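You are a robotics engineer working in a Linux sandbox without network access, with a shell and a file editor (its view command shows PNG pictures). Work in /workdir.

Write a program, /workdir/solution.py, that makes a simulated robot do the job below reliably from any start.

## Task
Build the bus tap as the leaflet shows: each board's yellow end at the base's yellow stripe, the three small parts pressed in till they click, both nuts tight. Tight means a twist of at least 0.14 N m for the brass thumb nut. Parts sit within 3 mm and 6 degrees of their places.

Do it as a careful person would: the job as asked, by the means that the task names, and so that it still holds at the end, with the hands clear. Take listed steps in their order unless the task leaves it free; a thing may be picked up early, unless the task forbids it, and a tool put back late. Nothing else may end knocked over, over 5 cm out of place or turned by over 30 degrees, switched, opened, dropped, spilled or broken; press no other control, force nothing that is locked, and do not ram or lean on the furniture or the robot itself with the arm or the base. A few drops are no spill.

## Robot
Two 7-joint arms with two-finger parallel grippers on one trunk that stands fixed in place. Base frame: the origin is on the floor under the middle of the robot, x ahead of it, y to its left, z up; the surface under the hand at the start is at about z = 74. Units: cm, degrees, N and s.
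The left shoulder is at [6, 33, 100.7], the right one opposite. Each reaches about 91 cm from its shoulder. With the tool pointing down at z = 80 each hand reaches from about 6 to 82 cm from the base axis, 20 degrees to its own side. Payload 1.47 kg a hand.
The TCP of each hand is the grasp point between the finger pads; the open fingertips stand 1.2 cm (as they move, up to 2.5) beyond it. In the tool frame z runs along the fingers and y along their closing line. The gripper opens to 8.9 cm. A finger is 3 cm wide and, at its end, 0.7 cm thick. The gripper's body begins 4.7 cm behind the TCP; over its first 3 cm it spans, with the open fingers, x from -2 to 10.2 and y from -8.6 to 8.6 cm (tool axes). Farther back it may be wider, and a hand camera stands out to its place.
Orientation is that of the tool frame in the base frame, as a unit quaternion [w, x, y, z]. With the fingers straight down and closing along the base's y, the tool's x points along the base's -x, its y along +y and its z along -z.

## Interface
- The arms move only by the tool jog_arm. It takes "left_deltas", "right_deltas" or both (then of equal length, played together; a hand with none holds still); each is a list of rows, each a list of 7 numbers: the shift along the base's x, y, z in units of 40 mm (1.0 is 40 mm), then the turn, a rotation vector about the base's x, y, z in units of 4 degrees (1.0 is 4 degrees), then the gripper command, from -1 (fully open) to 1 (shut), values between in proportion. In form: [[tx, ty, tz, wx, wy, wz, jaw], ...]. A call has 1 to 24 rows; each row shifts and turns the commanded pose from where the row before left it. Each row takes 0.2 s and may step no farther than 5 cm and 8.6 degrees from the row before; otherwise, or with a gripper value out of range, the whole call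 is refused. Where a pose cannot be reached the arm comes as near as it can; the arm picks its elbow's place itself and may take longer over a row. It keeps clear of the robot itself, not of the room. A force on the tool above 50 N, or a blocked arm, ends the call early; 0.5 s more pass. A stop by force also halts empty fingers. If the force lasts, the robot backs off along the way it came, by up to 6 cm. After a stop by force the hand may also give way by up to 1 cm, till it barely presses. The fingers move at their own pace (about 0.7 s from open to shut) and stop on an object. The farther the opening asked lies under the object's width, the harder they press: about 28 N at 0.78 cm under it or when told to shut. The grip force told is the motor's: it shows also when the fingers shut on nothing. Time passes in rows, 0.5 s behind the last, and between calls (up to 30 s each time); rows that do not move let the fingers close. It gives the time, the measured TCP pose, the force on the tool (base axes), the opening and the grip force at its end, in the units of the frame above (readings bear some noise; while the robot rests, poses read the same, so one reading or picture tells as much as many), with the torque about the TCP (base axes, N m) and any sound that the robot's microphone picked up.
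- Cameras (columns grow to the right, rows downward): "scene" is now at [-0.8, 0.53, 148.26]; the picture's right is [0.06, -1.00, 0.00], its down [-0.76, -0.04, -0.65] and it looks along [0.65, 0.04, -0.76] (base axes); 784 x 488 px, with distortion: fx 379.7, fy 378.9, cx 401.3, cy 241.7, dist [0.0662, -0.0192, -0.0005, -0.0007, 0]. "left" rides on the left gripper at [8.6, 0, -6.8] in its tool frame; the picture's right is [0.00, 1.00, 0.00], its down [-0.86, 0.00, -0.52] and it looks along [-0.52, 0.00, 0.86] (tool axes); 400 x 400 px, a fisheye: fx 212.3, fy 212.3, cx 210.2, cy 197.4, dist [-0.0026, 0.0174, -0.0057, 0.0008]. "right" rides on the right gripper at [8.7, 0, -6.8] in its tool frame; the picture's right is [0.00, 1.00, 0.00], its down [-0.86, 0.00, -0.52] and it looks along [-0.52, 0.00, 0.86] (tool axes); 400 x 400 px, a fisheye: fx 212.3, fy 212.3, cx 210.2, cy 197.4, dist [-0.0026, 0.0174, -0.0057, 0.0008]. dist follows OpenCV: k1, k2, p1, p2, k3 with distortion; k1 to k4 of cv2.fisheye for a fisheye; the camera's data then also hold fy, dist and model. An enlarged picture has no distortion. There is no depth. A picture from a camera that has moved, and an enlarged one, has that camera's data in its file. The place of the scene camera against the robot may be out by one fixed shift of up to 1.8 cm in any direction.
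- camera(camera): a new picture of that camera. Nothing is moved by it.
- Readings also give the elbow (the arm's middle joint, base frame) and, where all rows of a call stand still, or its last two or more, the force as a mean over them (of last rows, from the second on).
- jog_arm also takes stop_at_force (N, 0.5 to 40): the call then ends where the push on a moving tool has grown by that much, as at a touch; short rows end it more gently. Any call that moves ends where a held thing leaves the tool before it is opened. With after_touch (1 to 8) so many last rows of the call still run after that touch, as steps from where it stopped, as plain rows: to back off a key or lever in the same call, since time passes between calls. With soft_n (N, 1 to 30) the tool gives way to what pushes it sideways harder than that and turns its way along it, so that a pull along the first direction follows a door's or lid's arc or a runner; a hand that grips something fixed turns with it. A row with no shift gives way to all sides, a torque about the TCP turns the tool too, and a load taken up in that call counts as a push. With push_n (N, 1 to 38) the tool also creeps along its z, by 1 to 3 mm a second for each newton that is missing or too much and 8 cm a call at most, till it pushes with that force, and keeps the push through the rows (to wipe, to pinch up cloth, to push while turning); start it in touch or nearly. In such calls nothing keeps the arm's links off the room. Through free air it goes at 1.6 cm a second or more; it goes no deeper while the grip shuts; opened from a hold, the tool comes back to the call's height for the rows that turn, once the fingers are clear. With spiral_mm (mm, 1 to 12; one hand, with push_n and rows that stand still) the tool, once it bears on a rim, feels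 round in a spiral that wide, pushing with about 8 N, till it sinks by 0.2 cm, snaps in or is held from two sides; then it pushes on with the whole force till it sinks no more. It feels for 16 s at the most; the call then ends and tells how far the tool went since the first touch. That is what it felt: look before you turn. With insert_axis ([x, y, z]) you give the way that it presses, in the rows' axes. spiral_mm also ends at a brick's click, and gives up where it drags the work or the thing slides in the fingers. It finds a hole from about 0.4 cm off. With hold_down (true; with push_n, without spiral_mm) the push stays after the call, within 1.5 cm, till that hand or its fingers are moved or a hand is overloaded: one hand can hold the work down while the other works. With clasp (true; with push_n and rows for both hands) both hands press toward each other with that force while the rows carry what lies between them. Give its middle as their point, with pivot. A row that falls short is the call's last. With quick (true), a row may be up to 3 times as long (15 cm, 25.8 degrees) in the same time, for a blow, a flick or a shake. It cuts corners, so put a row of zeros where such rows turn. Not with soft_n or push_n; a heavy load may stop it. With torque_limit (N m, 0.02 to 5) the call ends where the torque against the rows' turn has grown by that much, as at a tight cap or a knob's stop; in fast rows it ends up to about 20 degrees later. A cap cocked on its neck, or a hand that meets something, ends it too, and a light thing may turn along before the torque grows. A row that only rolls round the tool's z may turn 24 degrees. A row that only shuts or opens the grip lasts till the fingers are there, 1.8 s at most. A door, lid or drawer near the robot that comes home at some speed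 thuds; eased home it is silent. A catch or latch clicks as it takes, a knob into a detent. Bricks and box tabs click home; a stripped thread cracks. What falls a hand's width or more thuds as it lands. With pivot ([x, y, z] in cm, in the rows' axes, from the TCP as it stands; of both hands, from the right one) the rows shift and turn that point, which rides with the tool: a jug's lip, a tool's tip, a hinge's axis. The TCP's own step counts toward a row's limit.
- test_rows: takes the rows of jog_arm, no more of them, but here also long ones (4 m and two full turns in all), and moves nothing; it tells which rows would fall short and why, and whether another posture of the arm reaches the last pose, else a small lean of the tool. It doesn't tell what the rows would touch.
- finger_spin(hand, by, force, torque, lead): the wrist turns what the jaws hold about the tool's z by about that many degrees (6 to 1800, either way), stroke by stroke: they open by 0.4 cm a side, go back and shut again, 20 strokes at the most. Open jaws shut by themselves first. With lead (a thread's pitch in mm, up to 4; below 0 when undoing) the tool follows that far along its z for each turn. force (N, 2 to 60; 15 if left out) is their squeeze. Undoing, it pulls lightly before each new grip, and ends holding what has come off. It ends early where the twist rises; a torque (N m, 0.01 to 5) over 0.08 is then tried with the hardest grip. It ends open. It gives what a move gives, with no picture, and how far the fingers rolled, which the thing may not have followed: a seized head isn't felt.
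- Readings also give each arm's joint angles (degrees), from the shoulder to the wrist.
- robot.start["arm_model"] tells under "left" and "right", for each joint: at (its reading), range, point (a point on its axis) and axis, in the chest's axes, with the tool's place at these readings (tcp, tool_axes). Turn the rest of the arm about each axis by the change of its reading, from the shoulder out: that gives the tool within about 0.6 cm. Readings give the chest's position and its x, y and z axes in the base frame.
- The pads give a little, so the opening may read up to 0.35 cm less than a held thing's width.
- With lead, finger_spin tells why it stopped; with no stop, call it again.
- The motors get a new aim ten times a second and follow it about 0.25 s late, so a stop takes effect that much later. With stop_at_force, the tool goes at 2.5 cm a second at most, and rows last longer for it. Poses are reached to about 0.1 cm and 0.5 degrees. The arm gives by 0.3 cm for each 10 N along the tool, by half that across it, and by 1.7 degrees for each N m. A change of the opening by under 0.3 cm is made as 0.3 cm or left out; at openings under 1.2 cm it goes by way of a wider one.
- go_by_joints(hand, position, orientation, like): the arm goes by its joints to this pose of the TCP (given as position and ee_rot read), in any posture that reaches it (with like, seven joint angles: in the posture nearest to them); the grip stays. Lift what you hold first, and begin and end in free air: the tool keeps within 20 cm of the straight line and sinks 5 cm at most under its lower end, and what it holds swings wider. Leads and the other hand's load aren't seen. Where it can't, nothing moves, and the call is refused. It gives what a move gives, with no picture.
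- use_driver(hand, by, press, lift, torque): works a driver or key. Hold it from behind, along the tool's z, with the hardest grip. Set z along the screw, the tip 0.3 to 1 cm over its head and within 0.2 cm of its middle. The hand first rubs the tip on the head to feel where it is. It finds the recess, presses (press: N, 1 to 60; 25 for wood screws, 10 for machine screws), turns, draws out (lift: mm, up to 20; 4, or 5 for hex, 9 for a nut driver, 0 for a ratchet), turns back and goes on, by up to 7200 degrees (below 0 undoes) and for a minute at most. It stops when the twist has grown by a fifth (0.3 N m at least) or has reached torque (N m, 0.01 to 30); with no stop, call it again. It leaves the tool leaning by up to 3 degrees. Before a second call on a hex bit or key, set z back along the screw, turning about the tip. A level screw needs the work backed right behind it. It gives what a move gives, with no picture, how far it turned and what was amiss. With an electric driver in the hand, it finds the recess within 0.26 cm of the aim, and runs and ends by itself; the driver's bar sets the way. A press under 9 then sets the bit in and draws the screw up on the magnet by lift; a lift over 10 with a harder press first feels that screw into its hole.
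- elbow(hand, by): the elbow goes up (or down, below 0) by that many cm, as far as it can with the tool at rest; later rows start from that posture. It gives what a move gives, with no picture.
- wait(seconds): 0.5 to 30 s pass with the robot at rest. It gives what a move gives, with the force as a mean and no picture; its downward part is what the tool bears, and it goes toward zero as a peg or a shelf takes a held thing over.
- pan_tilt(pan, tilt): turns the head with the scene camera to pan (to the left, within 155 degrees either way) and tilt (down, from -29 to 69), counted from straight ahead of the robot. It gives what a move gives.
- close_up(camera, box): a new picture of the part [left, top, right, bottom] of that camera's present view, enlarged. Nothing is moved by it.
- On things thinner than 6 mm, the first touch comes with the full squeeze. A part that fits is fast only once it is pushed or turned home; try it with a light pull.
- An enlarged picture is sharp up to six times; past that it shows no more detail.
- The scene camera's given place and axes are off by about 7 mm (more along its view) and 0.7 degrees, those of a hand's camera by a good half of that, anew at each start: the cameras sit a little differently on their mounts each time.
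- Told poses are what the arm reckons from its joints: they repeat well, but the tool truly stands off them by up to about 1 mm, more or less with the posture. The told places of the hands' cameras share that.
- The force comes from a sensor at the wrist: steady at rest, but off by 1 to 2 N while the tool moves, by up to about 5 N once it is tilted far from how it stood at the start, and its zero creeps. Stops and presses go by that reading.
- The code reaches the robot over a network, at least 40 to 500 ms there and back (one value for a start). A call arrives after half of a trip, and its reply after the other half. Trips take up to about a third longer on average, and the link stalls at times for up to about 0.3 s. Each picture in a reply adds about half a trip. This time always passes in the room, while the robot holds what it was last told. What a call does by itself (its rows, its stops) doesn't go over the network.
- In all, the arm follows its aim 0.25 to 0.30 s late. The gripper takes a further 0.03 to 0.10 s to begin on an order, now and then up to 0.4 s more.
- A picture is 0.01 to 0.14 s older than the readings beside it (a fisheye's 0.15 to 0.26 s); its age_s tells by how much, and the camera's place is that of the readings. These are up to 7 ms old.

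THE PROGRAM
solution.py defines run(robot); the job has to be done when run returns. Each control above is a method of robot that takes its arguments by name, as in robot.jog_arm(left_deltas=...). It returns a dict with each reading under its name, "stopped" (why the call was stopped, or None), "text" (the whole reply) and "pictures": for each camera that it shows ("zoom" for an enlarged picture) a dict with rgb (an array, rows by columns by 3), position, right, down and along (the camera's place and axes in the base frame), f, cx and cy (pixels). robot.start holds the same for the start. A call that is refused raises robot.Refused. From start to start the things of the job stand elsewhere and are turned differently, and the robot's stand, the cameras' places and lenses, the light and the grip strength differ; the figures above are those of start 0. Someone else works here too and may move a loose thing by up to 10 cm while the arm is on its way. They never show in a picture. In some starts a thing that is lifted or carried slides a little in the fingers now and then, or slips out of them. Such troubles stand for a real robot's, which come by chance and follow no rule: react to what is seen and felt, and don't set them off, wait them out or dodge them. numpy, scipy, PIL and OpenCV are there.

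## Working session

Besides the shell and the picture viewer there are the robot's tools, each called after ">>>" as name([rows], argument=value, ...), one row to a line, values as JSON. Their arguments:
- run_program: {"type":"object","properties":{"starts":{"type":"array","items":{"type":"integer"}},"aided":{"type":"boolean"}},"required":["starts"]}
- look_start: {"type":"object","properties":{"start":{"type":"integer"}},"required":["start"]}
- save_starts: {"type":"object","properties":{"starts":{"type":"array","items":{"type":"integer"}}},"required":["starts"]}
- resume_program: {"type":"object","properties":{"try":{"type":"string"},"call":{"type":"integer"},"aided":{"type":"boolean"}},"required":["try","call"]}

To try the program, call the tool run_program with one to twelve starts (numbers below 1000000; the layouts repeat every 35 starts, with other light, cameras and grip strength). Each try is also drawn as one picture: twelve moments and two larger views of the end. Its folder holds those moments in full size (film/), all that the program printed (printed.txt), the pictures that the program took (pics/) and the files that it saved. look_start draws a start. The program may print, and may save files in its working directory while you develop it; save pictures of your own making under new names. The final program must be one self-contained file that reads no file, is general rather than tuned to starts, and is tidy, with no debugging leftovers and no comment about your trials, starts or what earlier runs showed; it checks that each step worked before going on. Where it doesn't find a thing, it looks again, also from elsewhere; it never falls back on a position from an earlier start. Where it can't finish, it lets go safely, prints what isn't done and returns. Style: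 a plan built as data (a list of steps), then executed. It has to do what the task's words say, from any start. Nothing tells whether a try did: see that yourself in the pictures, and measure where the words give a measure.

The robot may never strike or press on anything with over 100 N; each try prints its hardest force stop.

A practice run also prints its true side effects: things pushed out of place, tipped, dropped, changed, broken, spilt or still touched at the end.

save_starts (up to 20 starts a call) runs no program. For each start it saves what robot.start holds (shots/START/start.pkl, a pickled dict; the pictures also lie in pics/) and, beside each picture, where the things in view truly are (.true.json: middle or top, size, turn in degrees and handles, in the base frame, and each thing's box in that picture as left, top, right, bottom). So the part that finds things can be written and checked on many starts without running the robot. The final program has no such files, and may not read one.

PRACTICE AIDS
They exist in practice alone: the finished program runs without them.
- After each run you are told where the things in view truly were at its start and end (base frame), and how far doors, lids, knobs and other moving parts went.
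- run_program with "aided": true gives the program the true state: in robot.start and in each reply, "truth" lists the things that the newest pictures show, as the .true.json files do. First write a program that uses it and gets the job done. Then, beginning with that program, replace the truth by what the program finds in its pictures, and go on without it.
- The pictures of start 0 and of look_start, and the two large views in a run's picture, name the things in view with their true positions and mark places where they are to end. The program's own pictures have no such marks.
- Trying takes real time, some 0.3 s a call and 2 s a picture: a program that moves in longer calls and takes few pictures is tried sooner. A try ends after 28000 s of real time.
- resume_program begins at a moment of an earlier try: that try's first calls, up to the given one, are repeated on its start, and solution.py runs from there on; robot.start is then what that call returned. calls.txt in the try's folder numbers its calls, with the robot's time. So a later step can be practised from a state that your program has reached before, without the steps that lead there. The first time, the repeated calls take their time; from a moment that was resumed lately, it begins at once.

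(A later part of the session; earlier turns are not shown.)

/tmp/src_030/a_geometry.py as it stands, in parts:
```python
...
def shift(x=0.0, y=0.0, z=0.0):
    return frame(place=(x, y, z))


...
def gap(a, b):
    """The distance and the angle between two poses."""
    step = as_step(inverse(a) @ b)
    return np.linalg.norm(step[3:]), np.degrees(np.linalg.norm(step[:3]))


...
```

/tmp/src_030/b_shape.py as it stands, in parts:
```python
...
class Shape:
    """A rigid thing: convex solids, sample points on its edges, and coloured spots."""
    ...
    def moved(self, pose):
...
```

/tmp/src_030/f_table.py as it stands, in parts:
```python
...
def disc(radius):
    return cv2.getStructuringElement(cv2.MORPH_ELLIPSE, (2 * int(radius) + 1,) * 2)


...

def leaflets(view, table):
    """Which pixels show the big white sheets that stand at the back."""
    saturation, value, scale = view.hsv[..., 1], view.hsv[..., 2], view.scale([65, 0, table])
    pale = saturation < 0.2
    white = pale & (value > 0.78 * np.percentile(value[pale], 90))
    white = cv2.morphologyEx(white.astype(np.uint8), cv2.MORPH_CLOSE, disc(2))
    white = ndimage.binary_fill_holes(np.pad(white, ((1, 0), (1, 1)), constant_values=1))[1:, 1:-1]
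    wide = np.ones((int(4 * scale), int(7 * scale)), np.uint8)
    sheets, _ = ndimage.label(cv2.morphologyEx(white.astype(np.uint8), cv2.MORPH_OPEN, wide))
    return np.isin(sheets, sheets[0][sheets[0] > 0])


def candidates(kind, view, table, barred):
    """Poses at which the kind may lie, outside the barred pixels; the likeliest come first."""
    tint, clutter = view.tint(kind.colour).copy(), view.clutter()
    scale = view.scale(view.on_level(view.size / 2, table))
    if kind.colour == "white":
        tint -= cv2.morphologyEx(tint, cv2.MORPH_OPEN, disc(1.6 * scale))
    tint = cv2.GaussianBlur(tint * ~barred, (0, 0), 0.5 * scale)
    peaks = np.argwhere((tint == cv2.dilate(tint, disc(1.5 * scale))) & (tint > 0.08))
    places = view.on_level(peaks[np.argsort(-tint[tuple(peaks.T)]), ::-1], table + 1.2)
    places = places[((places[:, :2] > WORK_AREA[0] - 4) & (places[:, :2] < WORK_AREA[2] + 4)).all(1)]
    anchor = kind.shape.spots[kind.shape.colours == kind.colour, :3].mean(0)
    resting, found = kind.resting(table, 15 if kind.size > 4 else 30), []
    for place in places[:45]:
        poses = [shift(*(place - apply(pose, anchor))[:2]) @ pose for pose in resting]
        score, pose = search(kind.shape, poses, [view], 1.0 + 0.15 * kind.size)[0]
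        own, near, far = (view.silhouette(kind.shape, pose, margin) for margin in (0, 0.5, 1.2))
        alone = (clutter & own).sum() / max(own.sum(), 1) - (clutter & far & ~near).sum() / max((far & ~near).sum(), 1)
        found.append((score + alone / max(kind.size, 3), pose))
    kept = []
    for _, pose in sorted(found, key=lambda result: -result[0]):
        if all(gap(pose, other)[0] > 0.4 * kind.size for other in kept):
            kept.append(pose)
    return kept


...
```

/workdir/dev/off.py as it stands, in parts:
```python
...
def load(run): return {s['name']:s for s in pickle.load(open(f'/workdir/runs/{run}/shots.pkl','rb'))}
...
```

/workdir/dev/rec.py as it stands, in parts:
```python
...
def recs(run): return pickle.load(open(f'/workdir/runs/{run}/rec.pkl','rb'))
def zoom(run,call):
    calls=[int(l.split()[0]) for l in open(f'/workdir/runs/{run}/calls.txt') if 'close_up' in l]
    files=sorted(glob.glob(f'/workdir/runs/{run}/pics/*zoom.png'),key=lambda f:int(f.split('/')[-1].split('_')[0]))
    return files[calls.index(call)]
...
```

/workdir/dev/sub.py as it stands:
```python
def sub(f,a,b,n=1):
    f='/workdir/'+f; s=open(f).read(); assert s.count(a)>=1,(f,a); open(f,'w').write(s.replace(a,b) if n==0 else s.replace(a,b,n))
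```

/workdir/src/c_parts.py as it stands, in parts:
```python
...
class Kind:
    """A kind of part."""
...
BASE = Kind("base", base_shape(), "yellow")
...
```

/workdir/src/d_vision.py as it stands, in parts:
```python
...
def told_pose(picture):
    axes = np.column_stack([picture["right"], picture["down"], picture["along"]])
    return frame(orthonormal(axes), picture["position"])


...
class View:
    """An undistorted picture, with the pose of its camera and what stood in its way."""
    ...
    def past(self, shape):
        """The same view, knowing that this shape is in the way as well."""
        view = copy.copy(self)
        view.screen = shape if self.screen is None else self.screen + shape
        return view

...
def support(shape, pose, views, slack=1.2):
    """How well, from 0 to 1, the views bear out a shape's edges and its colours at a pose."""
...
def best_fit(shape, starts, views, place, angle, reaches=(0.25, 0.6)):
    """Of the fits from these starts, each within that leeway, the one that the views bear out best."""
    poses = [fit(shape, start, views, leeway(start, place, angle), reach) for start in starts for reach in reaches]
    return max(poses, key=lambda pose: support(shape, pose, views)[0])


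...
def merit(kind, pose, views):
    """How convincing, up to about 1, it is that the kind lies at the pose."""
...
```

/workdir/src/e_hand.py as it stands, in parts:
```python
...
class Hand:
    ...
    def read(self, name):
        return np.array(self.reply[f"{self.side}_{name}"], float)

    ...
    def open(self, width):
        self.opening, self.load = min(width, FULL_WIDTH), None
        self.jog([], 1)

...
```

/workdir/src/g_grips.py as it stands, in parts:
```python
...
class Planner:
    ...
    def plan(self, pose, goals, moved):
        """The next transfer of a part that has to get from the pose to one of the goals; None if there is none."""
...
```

View /tmp/g.png

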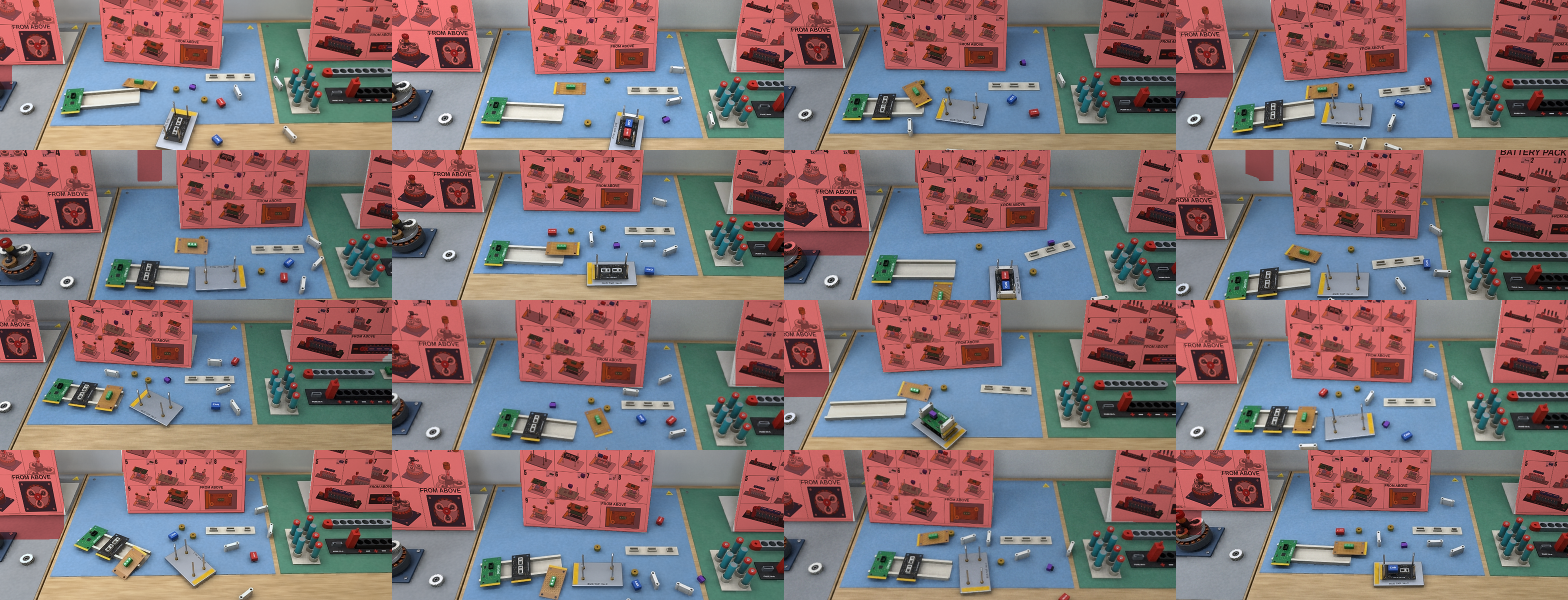

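```bash
cd /workdir; python3 - <<'EOF'
exec(open('/workdir/dev/sub.py').read())
s=open('src/f_table.py').read()
a=s.index('def leaflets'); b=s.index('def candidates')
s=s[:a]+'''def leaflets(view, table):
    """Which pixels show the big white sheets that stand at the back; their lower ends may lie in shade."""
    saturation, value, scale = view.hsv[..., 1], view.hsv[..., 2], view.scale([65, 0, table])
    pale = saturation < 0.2

    def sheets(brightness):
        white = pale & (value > brightness * np.percentile(value[pale], 90))
        white = cv2.morphologyEx(white.astype(np.uint8), cv2.MORPH_CLOSE, disc(2))
        white = ndimage.binary_fill_holes(np.pad(white, ((1, 0), (1, 1)), constant_values=1))[1:, 1:-1]
        wide = np.ones((int(4 * scale), int(7 * scale)), np.uint8)
        return cv2.morphologyEx(white.astype(np.uint8), cv2.MORPH_OPEN, wide) > 0

    labels, _ = ndimage.label(sheets(0.78))
    downwards = [[0, 0, 0], [0, 1, 0], [0, 1, 0]]
    return ndimage.binary_dilation(np.isin(labels, labels[0][labels[0] > 0]), downwards, int(8 * scale), sheets(0.66))


'''+s[b:]
open('src/f_table.py','w').write(s)
EOF
cat dev/off.py; cat src/b_shape.py | sed -n 1,128p
cat > /tmp/v5.py <<'EOF'
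exec(open('/workdir/dev/rec.py').read())
run='032_start73'; R=recs(run)
for c,prev in ((818,809),(840,832),(862,854),(825,809),(847,832)):
    r=[r for r in R if r['what']=='track' and r['call']==prev][0]
    f=zoom(run,c); j=json.load(open(f[:-3]+'json'))
    v=View(np.array(Image.open(f).convert('RGB')),j['f'],(j['cx'],j['cy']),told_pose(j),r['views'][0]['correction'])
    fitted=[(s.kind,shift(*s.place)) for s in plan()[:10]]
    top=sum((k.shape.moved(p) for k,p in fitted),Shape()); work=Kind('b',BASE.shape+top,'yellow')
    base=r['pose']; vs=[v.past(top.moved(base))]
    b=best_fit(BASE.shape,[base],vs,(0.5,0.5,0.003),(0.02,0.02,3),(0.2,0.5))
    print(c,np.round(gap(b,base),2),np.round(support(BASE.shape,b,vs),2),np.round(support(work.shape,b,[v]),2),np.round(merit(work,b,[v]),2),[round(merit(work,b@shift(*d),[v]),2) for d in ((.3,0),(0,.3),(.3,.3),(1,1))])
EOF
python3 /tmp/v5.py
```

```text
import pickle,time,sys,glob
for f in sorted(glob.glob('/workdir/src/[a-z]_*.py')): exec(open(f).read())
sys.path.insert(0,'/workdir/dev'); from grid import grid
np.set_printoptions(precision=3,suppress=True,linewidth=160)
def load(run): return {s['name']:s for s in pickle.load(open(f'/workdir/runs/{run}/shots.pkl','rb'))}
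def tipz(w): return 2.5-5.3+np.sqrt(5.3**2-(w/2-.95)**2)
def fing(w):
    s=Shape(); tip=tipz(w)
    for k in(-1,1):
        a,b=sorted([k*w/2,k*(w/2+.7)]); s.solid(oblong(-1.5,1.5,a,b),tip-3.9,tip)
        a,b=sorted([k*w/2,k*(w/2+1.4)]); s.solid(oblong(-1.1,1.1,a,b),-5,tip-.7)
    s.solid(oblong(-2,2,-5,5),-12,-4.7)
    return s
def tcp(s): return frame(s['tcp'][1],s['tcp'][0])
def V(s,corr=np.eye(4),extra=None):
    p=s['pic']; sc=fing(s['width']).moved(tcp(s))
    return View(p['rgb'],p['f'],(p['cx'],p['cy']),told_pose(p),corr,sc+extra if extra else sc)
def P(x,y,z,yaw=0): return shift(x,y,z)@turn(Z,yaw)
def show(p): return f"{p[:3,3]} {Rotation.from_matrix(p[:3,:3]).as_euler('ZYX',degrees=True).round(2)}"
def overlay(v,items,k=1.6):
    im=cv2.resize(v.rgb,None,fx=k,fy=k,interpolation=cv2.INTER_CUBIC)
    for sh,p in items:
        m=Match(v,sh,p,3); px=m.found-m.offsets[:,None]*m.normals
        for a,o,w in zip(px,m.offsets,m.weights): cv2.circle(im,tuple((((a+.5)*k-.5)*8).round().astype(int)),8,(0,255,0) if w>0.1 and abs(o)<1.2 else (255,0,255),-1,cv2.LINE_AA,3)
    return im
DOWN=frame(np.diag([-1.,1,-1]))
# ---------------------------------------------------------------- shapes

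def oblong(x0, x1, y0, y1):
    return np.array([[x0, y0], [x1, y0], [x1, y1], [x0, y1]], float)


def ring(x, y, radius, sides=24, start=0.0):
    angles = np.radians(start) + np.arange(sides) * 2 * np.pi / sides
    return np.column_stack([x + radius * np.cos(angles), y + radius * np.sin(angles)])


class Shape:
    """A rigid thing: convex solids, sample points on its edges, and coloured spots."""

    PLANES = 10

    def __init__(self, step=0.2):
        self.step = step
        self.edges = np.zeros((0, 14))     # point, tangent, two face normals, rounding, smooth
        self.planes = np.zeros((0, self.PLANES, 4))
        self.corners = np.zeros((0, 3))
        self.spots = np.zeros((0, 6))      # point, normal
        self.colours = np.zeros(0, "U8")

    def edge(self, a, b, one, two, rounding=0.0, smooth=False):
        a, b = np.asarray(a, float), np.asarray(b, float)
        count = max(1, int(np.linalg.norm(b - a) / self.step + 0.37))
        points = a + (np.arange(count)[:, None] + 0.5) / count * (b - a)
        rest = np.tile(np.r_[unit(b - a), one, two, rounding, smooth], (count, 1))
        self.edges = np.vstack([self.edges, np.hstack([points, rest])])

    def mark(self, outline, z, side=1):
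        """An outline drawn on a face that looks up (or down, with side -1)."""
        for a, b in zip(outline, np.roll(outline, -1, 0)):
            self.edge([*a, z], [*b, z], side * Z, side * Z)

    def solid(self, outline, z0, z1):
        """A prism that hides what lies behind it."""
        outline = outline[::-(-len(outline) // (self.PLANES - 2))]
        sides = np.roll(outline, -1, 0) - outline
        normals = unit(sides[:, ::-1] * [1, -1])
        planes = np.tile([0, 0, 1, z1], (self.PLANES, 1)).astype(float)
        planes[1] = [0, 0, -1, -z0]
        planes[2:2 + len(outline), :2] = normals
        planes[2:2 + len(outline), 2] = 0
        planes[2:2 + len(outline), 3] = (normals * outline).sum(1)
        self.planes = np.concatenate([self.planes, planes[None]])
        self.corners = np.vstack([self.corners, [[*p, z] for p in outline for z in (z0, z1)]])

    def prism(self, outline, z0, z1, rounding=0.0, top=True, foot=True):
        """A solid prism with its edges; one of many sides counts as a cylinder."""
        sides = np.roll(outline, -1, 0) - outline
        normals = np.column_stack([unit(sides[:, ::-1] * [1, -1]), np.zeros(len(outline))])
        before = np.roll(normals, 1, 0)
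        inward = (normals + before) / (1 + (normals * before).sum(1, keepdims=True))
        core = outline - rounding * inward[:, :2]
        low, high = z0 + rounding, z1 - rounding
        self.solid(outline - 0.4 * rounding * inward[:, :2], z0 + 0.4 * rounding, z1 - 0.4 * rounding)
        for a, b, normal, other in zip(core, np.roll(core, -1, 0), normals, before):
            self.edge([*a, low], [*a, high], normal, other, rounding, len(outline) > 8)
            if top:
                self.edge([*a, high], [*b, high], normal, Z, rounding)
            if foot:
                self.edge([*a, low], [*b, low], normal, -Z, rounding)

    def paint(self, colour, xs, ys, zs, normal):
        """Spots of a colour on a grid, on a face with that normal."""
        spots = [[*p, *normal] for p in itertools.product(xs, ys, zs)]
        self.spots = np.vstack([self.spots, spots])
        self.colours = np.r_[self.colours, [colour] * len(spots)]

    def paint_box(self, colour, low, high, count=3):
        spans = [np.linspace(a + 0.15, b - 0.15, count) for a, b in zip(low, high)]
        for axis, (side, level) in itertools.product(range(3), ((-1, low), (1, high))):
            grid = [[level[axis]] if k == axis else spans[k] for k in range(3)]
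            self.paint(colour, *grid, side * np.eye(3)[axis])

    def moved(self, pose):
        other, rotation = Shape(self.step), frame(pose[:3, :3])
        other.edges = np.hstack([apply(pose, self.edges[:, :3]),
                                 *(apply(rotation, self.edges[:, k:k + 3]) for k in (3, 6, 9)),
                                 self.edges[:, 12:]])
        normals = apply(rotation, self.planes[..., :3])
        other.planes = np.dstack([normals, self.planes[..., 3] + normals @ pose[:3, 3]])
        other.corners = apply(pose, self.corners)
        other.spots = np.hstack([apply(pose, self.spots[:, :3]), apply(rotation, self.spots[:, 3:])])
        other.colours = self.colours
        return other

    def __add__(self, other):
        both = Shape(self.step)
        for name in ("edges", "planes", "corners", "spots", "colours"):
            setattr(both, name, np.concatenate([getattr(self, name), getattr(other, name)]))
        return both

    def hides(self, points, eye, margin=-0.015):
        """Which points lie behind a solid (grown by the margin), seen from the eye."""
        normals = self.planes[..., :3].reshape(-1, 3).T
        size = (len(points), *self.planes.shape[:2])
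        room = self.planes[..., 3] + margin - (points @ normals).reshape(size)
        rate = ((eye - points) @ normals).reshape(size) + 1e-9
        enter = np.where(rate < 0, room / rate, 0).max(2, initial=0)
        leave = np.where(rate > 0, room / rate, 1).min(2, initial=1)
        return (enter < leave).any(1)

    def tops(self, places):
        """How high the solids reach over these (x, y) places."""
        room = self.planes[..., 3] - np.einsum("nk,spk->nsp", places, self.planes[..., :2])
        slope = self.planes[..., 2] + 1e-9
        high = np.where(slope > 0, room / slope, np.inf).min(2)
        low = np.where(slope < 0, room / slope, -np.inf).max(2)
        return np.where(low < high, high, 0).max(1)

    def outline(self, eye):
        """The edge points that the eye sees, and their tangents."""
        edges = self.edges
        sight = unit(eye - edges[:, :3])
        one, two = (sight * edges[:, 6:9]).sum(1), (sight * edges[:, 9:12]).sum(1)
        rim = (one > 0) != (two > 0)
        shown = rim | ((np.minimum(one, two) > 0.15) & (edges[:, 13] == 0))
        edges, rim, one, two = edges[shown], rim[shown], one[shown], two[shown]
        outward = unit(np.where(rim, abs(two), 1)[:, None] * edges[:, 6:9]
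                       + np.where(rim, abs(one), 1)[:, None] * edges[:, 9:12])
        points = edges[:, :3] + edges[:, 12:13] * outward
        seen = ~self.hides(points, eye)
        return points[seen], edges[seen, 3:6]


818 [0.11 0.27] [0. 0.] [0.59 0.93] 0.69 [0.58, 0.4, 0.34, 0.25]
840 [0.06 0.  ] [0. 0.] [0.77 0.95] 0.83 [0.65, 0.39, 0.31, 0.26]
862 [0.05 0.23] [0.87 1.  ] [0.55 0.96] 0.68 [0.55, 0.55, 0.46, 0.33]
825 [0.11 0.55] [0.82 1.  ] [0.66 0.98] 0.76 [0.63, 0.51, 0.45, 0.24]
847 [0.05 0.32] [0.81 1.  ] [0.76 0.99] 0.83 [0.67, 0.54, 0.46, 0.22]
```

```bash
cd /workdir/runs; grep -n -B3 "!! follow" 032_start91/log.txt 031_start56/log.txt | cut -c1-900; sed -n 445,475p 032_start91/log.txt | cut -c1-230
```

```text
032_start91/log.txt-330-[650 t1273 r2187]    merit pick 650 0.79 [0.77 0.86] [ 47.95 -29.89  75.21]/[179.7   0.5   0.1]   TRUE d[ 0.05 -0.01 -0.01] yaw-1.0 tilt0
032_start91/log.txt-331-[657 t1286 r2201]   picked 5.11 offset [0.01 0.   0.01] [ 49.  12. -44. 139.  15.  33.  -6.]
032_start91/log.txt-332-[659 t1290 r2208]      jog_arm right {} [53.31, -14.2, 88.03] F [-0.4, -0.7, -0.3] T [0.08, -0.03, 0.01] w 0.0 stopped in row 12 (right hand): the held thing left the tool; the commanded pose is now th thud 
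032_start91/log.txt:333:[659 t1290 r2208] !! follow the spacer slipped out of the fingers clock: 1289.8; left_position: [33.88, 47.95, 104.0]; left_ee_rot: [0.0, -0.26, 0.965, -0.003]; left_contact_force: [-0.6, -0.3, -0.5]; left_wrist_torque: [0.07, -0.1, 0.01]; left_width: 2.06; left_grasp_force: 0.1; left_joint angles: [28.1, -45.5, -39.7, 132.4, -26.8, 86.1, -150.0]; left_elbow: [-8.4, 44.52, 124.1]; right_position: [53.31, -14.2, 88.03]; right_ee_rot: [0.01, 0.833, 0.553, 0.008]; right_contact_force: [-0.4, -0.7, -0.3]; right_wrist_torque: [0.08, -0.03, 0.01]; right_width: 0.0; right_grasp_force: 19.0; right_joint angles: [56.1, 15.0, -35.9, 116.7, 10.1, 50.3, -52.5]; right_elbow: [15.1, -25.0, 127.88]; right joints allow a turn about the tool's z of: [260.0, -130.0]; chest position: [-0.01, 
--
032_start91/log.txt-359-[671 t1307 r2240]   recognise spacer [671]  0.41 [0.47 0.28]  [55.16 -6.64 83.2 ]/[-148.1  -83.8 -119.7]   TRUE d[ 0.44 -1.56 -6.1 ] yaw92.0 tilt2
032_start91/log.txt-360-[671 t1307 r2240]   from hand [55.37 -3.98 78.42] ['[72.43 -8.7  78.96]/[ 36.2 -84.9  53.1]', '[71.58 -8.33 80.16]/[ 43.8 -84.9  45.5]']
032_start91/log.txt-361-[674 t1319 r2253]   recognise spacer [674]  0.76 [0.74 0.81]  [ 73.96 -10.56  80.96]/[ 45.9 -81.7 133.6]   TRUE d[-18.36   2.36  -3.86] yaw92.0 tilt2
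032_start91/log.txt:362:[677 t1327 r2263] !! follow the right hand did not get where it should (it fell short) clock: 1326.8; left_position: [33.88, 47.96, 104.0]; left_ee_rot: [-0.001, -0.261, 0.965, -0.004]; left_contact_force: [-0.3, -0.4, -0.6]; left_mean force: [-0.28, -0.33, -0.6]; left_wrist_torque: [0.08, -0.05, 0.01]; left_width: 2.06; left_grasp_force: 0.0; left_joint angles: [28.0, -45.5, -39.7, 132.4, -26.8, 86.1, -150.0]; left_elbow: [-8.4, 44.52, 124.1]; right_position: [72.88, -11.84, 91.94]; right_ee_rot: [-0.044, 0.783, -0.621, -0.019]; right_contact_force: [-0.2, -0.4, 0.0]; right_mean force: [0.16, -0.66, -0.11]; right_wrist_torque: [0.06, 0.0, 0.0]; right_width: 0.8; right_grasp_force: 0.1; right_joint angles: [35.3, 59.5, -48.8, 46.6, 45.7, 84.8, 78.5]; right_elbow: [30.31, -20.6, 112.6]; right joi
--
031_start56/log.txt-139-[260 t425 r840]    merit pick 260 0.71 [0.66 0.84] [63.32 31.93 75.68]/[-3.2 -0.9  0.5]   TRUE d[ 0.   -0.05 -0.07] yaw-3.0 tilt0
031_start56/log.txt-140-[267 t435 r856]   picked 1.28 offset [0.03 0.   0.02] [ 146.  -41. -138.   99.  -34.   53.   18.]
031_start56/log.txt-141-[269 t437 r861]      jog_arm left {} [61.16, 18.08, 87.63] F [-0.7, -0.4, 0.8] T [0.07, -0.11, -0.01] w 0.0 stopped in row 7 (left hand): the held thing left the tool; the commanded pose is now the  thud 
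031_start56/log.txt:142:[269 t437 r861] !! follow the green board slipped out of the fingers clock: 437.3; left_position: [61.16, 18.08, 87.63]; left_ee_rot: [-0.008, 0.954, -0.299, 0.009]; left_contact_force: [-0.7, -0.4, 0.8]; left_wrist_torque: [0.07, -0.11, -0.01]; left_width: 0.0; left_grasp_force: 22.8; left_joint angles: [151.7, -35.4, -126.7, 99.7, -33.2, 60.8, 1.7]; left_elbow: [25.19, 38.49, 122.78]; right_position: [33.97, -48.04, 104.01]; right_ee_rot: [0.001, 0.258, 0.966, -0.001]; right_contact_force: [0.1, -0.1, -0.1]; right_wrist_torque: [0.03, 0.03, 0.01]; right_width: 6.08; right_grasp_force: 0.1; right_joint angles: [29.9, -46.5, -40.5, 132.3, -28.3, 86.7, -148.9]; right_elbow: [-8.3, -45.22, 123.79]; left joints allow a turn about the tool's z of: [190.0, -180.0]; chest position: 
--
031_start56/log.txt-686-[1282 t2218 r3740]   recognise spacer [1282]  0.59 [0.5  0.82]  [ 74.23 -20.85  74.45]/[-166.4  -86.   166.9]   TRUE d[14.77 -1.65  0.95] yaw159.0 tilt0
031_start56/log.txt-687-[1285 t2223 r3747]   recognise spacer [1282, 1285]  0.57 [0.43 0.87]  [ 74.23 -21.18  74.57]/[-92.7 -84.6  93. ]   TRUE d[14.77 -1.32  0.83] yaw159.0 tilt0
031_start56/log.txt-688-[1288 t2226 r3752]   recognise spacer [1288]  0.64 [0.62 0.68]  [ 74.24 -11.82  74.76]/[-80.8 -83.4  80.8]   TRUE d[ 14.76 -10.68   0.64] yaw159.0 tilt0
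031_start56/log.txt:689:[1291 t2233 r3761] !! follow the right hand did not get where it should (it fell short) clock: 2232.6; left_position: [34.0, 48.03, 104.02]; left_ee_rot: [0.001, -0.259, 0.966, -0.001]; left_contact_force: [-0.7, -0.9, 0.4]; left_mean force: [-0.76, -0.81, 0.34]; left_wrist_torque: [0.14, -0.08, 0.0]; left_width: 2.08; left_grasp_force: 0.0; left_joint angles: [29.9, -46.4, -40.6, 132.3, -28.1, 86.6, -149.0]; left_elbow: [-8.29, 45.2, 123.82]; right_position: [72.98, -10.95, 86.83]; right_ee_rot: [0.022, 0.802, 0.596, -0.027]; right_contact_force: [0.0, 1.2, -0.2]; right_mean force: [0.0, 1.19, -0.17]; right_wrist_torque: [-0.17, 0.01, 0.01]; right_width: 6.08; right_grasp_force: 0.1; right_joint angles: [22.7, 67.9, -13.6, 27.4, 9.2, 87.4, -56.5]; right_elbow: [33.28, -22.9, 107.01]; right joint
[807 t1582 r2842]   track 807  [0.01 0.  ] -0.0 [0.86 1.  ]   TRUE d[0.1  0.09 0.05] yaw-89.0 tilt2
[810 t1587 r2850]   lined up: off [ 0.04 -0.   -0.04] [0.3 0.1 0. ] [ 56.  45. -24.  75.  18.  63. 120.]
[811 t1590 r2868]      jog_arm left {'push_n': 7} [57.14, -8.36, 84.42] F [-1.7, 0.7, 6.8] T [0.1, -0.03, 0.01] w 2.03   
[811 t1590 r2868]       off press [0.   0.02 0.53] [-0.3  0.1 -0. ]
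[812 t1593 r2891]      jog_arm left {'push_n': 7} [57.14, -8.36, 84.42] F [-1.7, 0.7, 6.8] T [0.12, -0.08, 0.0] w 2.03   
[812 t1593 r2891]       off press [0.   0.02 0.53] [-0.3  0.1 -0. ]
[813 t1633 r3061]      finger_spin left {'by': 720, 'force': 15, 'torque': 0.07} [57.11, -8.3, 84.24] F [-0.5, -0.4, -0.6] T [0.08, -0.09, 0.02] w 3.11   ['fingers rolled: 720.0']
[817 t1638 r3069]   track 817 far [-0.1   0.11] -2.09 [0.91 1.  ]   TRUE d[ 0.09 -0.01  0.05] yaw-91.0 tilt2
[818 t1638 r3072]    merit seating 818 0.70 [0.75 0.57] [4.3  2.01 7.04]/[ 0.2  0.7 -0.3]   TRUE d[ 0.15  0.07 -0.08] yaw-105.0 tilt2
[818 t1638 r3072]   seating 0.46
[818 t1638 r3072] ===== stack nut [-4.3  -2.    6.58] False
[823 t1646 r3085]   recognise nut [823] scene 0.87 [0.9 0.8]  [75.4  -1.61 74.72]/[13.4 -0.1  0. ]   TRUE d[-0.2   0.01  0.18] yaw-56.0 tilt0
[826 t1654 r3093]   recognise nut [826]  0.75 [0.76 0.74]  [75.11 -1.48 74.98]/[104.6 -10.3   0. ]   TRUE d[ 0.09 -0.12 -0.08] yaw-56.0 tilt0
[829 t1660 r3102]   recognise nut [826, 829]  0.71 [0.67 0.77]  [75.14 -1.58 74.89]/[-33.4  -0.1  -0. ]   TRUE d[ 0.06 -0.02  0.01] yaw-56.0 tilt0
[829 t1660 r3105]   plan right stage cost 1.42 w2.1 o3.3 gc0.60 [75.48 -1.49 77.05] yaw-166 tilt15 -> [ 48.25 -30.25  76.87] yaw135 tilt15 2.8s
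[835 t1678 r3124]    merit pick 835 0.67 [0.54 0.98] [75.14 -1.56 74.89]/[13.  -0.1 -0.1]   TRUE d[ 0.06 -0.04  0.01] yaw-56.0 tilt0
[841 t1688 r3137] !! pick the fingers did not get hold of the nut
[841 t1688 r3137] !! carry_out the fingers did not get hold of the nut
[841 t1688 r3137] ===== stack nut [-4.3  -2.    6.58] False
[845 t1694 r3148]   recognise nut [845] scene 0.87 [0.91 0.79]  [77.32  6.76 75.13]/[-8.  -0.1  0. ]   TRUE d[ 0.28  0.04 -0.23] yaw-51.0 tilt0
[848 t1701 r3156]   recognise nut [848]  0.82 [0.74 1.  ]  [77.48  6.88 74.96]/[ 92. -11.   0.]   TRUE d[ 0.12 -0.08 -0.06] yaw-51.0 tilt0
[851 t1708 r3166]   recognise nut [848, 851]  0.77 [0.68 0.91]  [77.5   6.73 75.05]/[142.1  -0.1   0.1]   TRUE d[ 0.1   0.07 -0.15] yaw-51.0 tilt0
[851 t1708 r3170]   plan left stage cost 1.82 w2.1 o3.3 gc0.60 [77.85  6.69 77.21] yaw173 tilt15 -> [42.25 21.25 76.87] yaw-135 tilt15 3.9s
[857 t1726 r3194]    merit pick 857 0.72 [0.62 0.98] [77.54  6.71 75.05]/[-6.8  0.1 -0. ]   TRUE d[ 0.06  0.09 -0.15] yaw-51.0 tilt0
[861 t1733 r3207]   picked 1.99 offset [0.03 0.   0.01] [ 39.  71. -42.  48.  41.  57.   0.]
[865 t1745 r3231]      jog_arm left {'stop_at_force': 3} [42.22, 21.22, 77.11] F [-0.4, -0.4, -0.2] T [0.06, -0.08, 0.02] w 1.99 stopped in row 7 (left hand): the force on the tool changed by as much as was asked; the c  
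[870 t1751 r3241]   recognise nut [870]  0.81 [0.75 0.95]  [41.89 20.99 74.73]/[-109.5   -0.     0. ]   TRUE d[ 0.11  0.11 -0.03] yaw1.0 tilt0
[873 t1757 r3250]   recognise nut [870, 873]  0.78 [0.65 0.85]  [41.89 21.03 74.85]/[124.2  -0.3  -0. ]   TRUE d[ 0.11  0.07 -0.15] yaw1.0 tilt0
[873 t1757 r3251]   plan left FINAL cost 0.80 w2.1 o3.3 gc0.00 [41.89 21.02 76.85] yaw-147 tilt0 -> [53.28  0.46 83.63] yaw-92 tilt2 0.5s
[878 t1769 r3264]    merit pick 878 0.71 [0.66 0.83] [41.94 21.07 74.85]/[-146.6   -0.    -0.2]   TRUE d[ 0.06  0.03 -0.15] yaw1.0 tilt0
[882 t1776 r3272]   picked 2.03 offset [-0.01  0.   -0.02] [101.  18. -80. 146.  31.  35.  28.]
```

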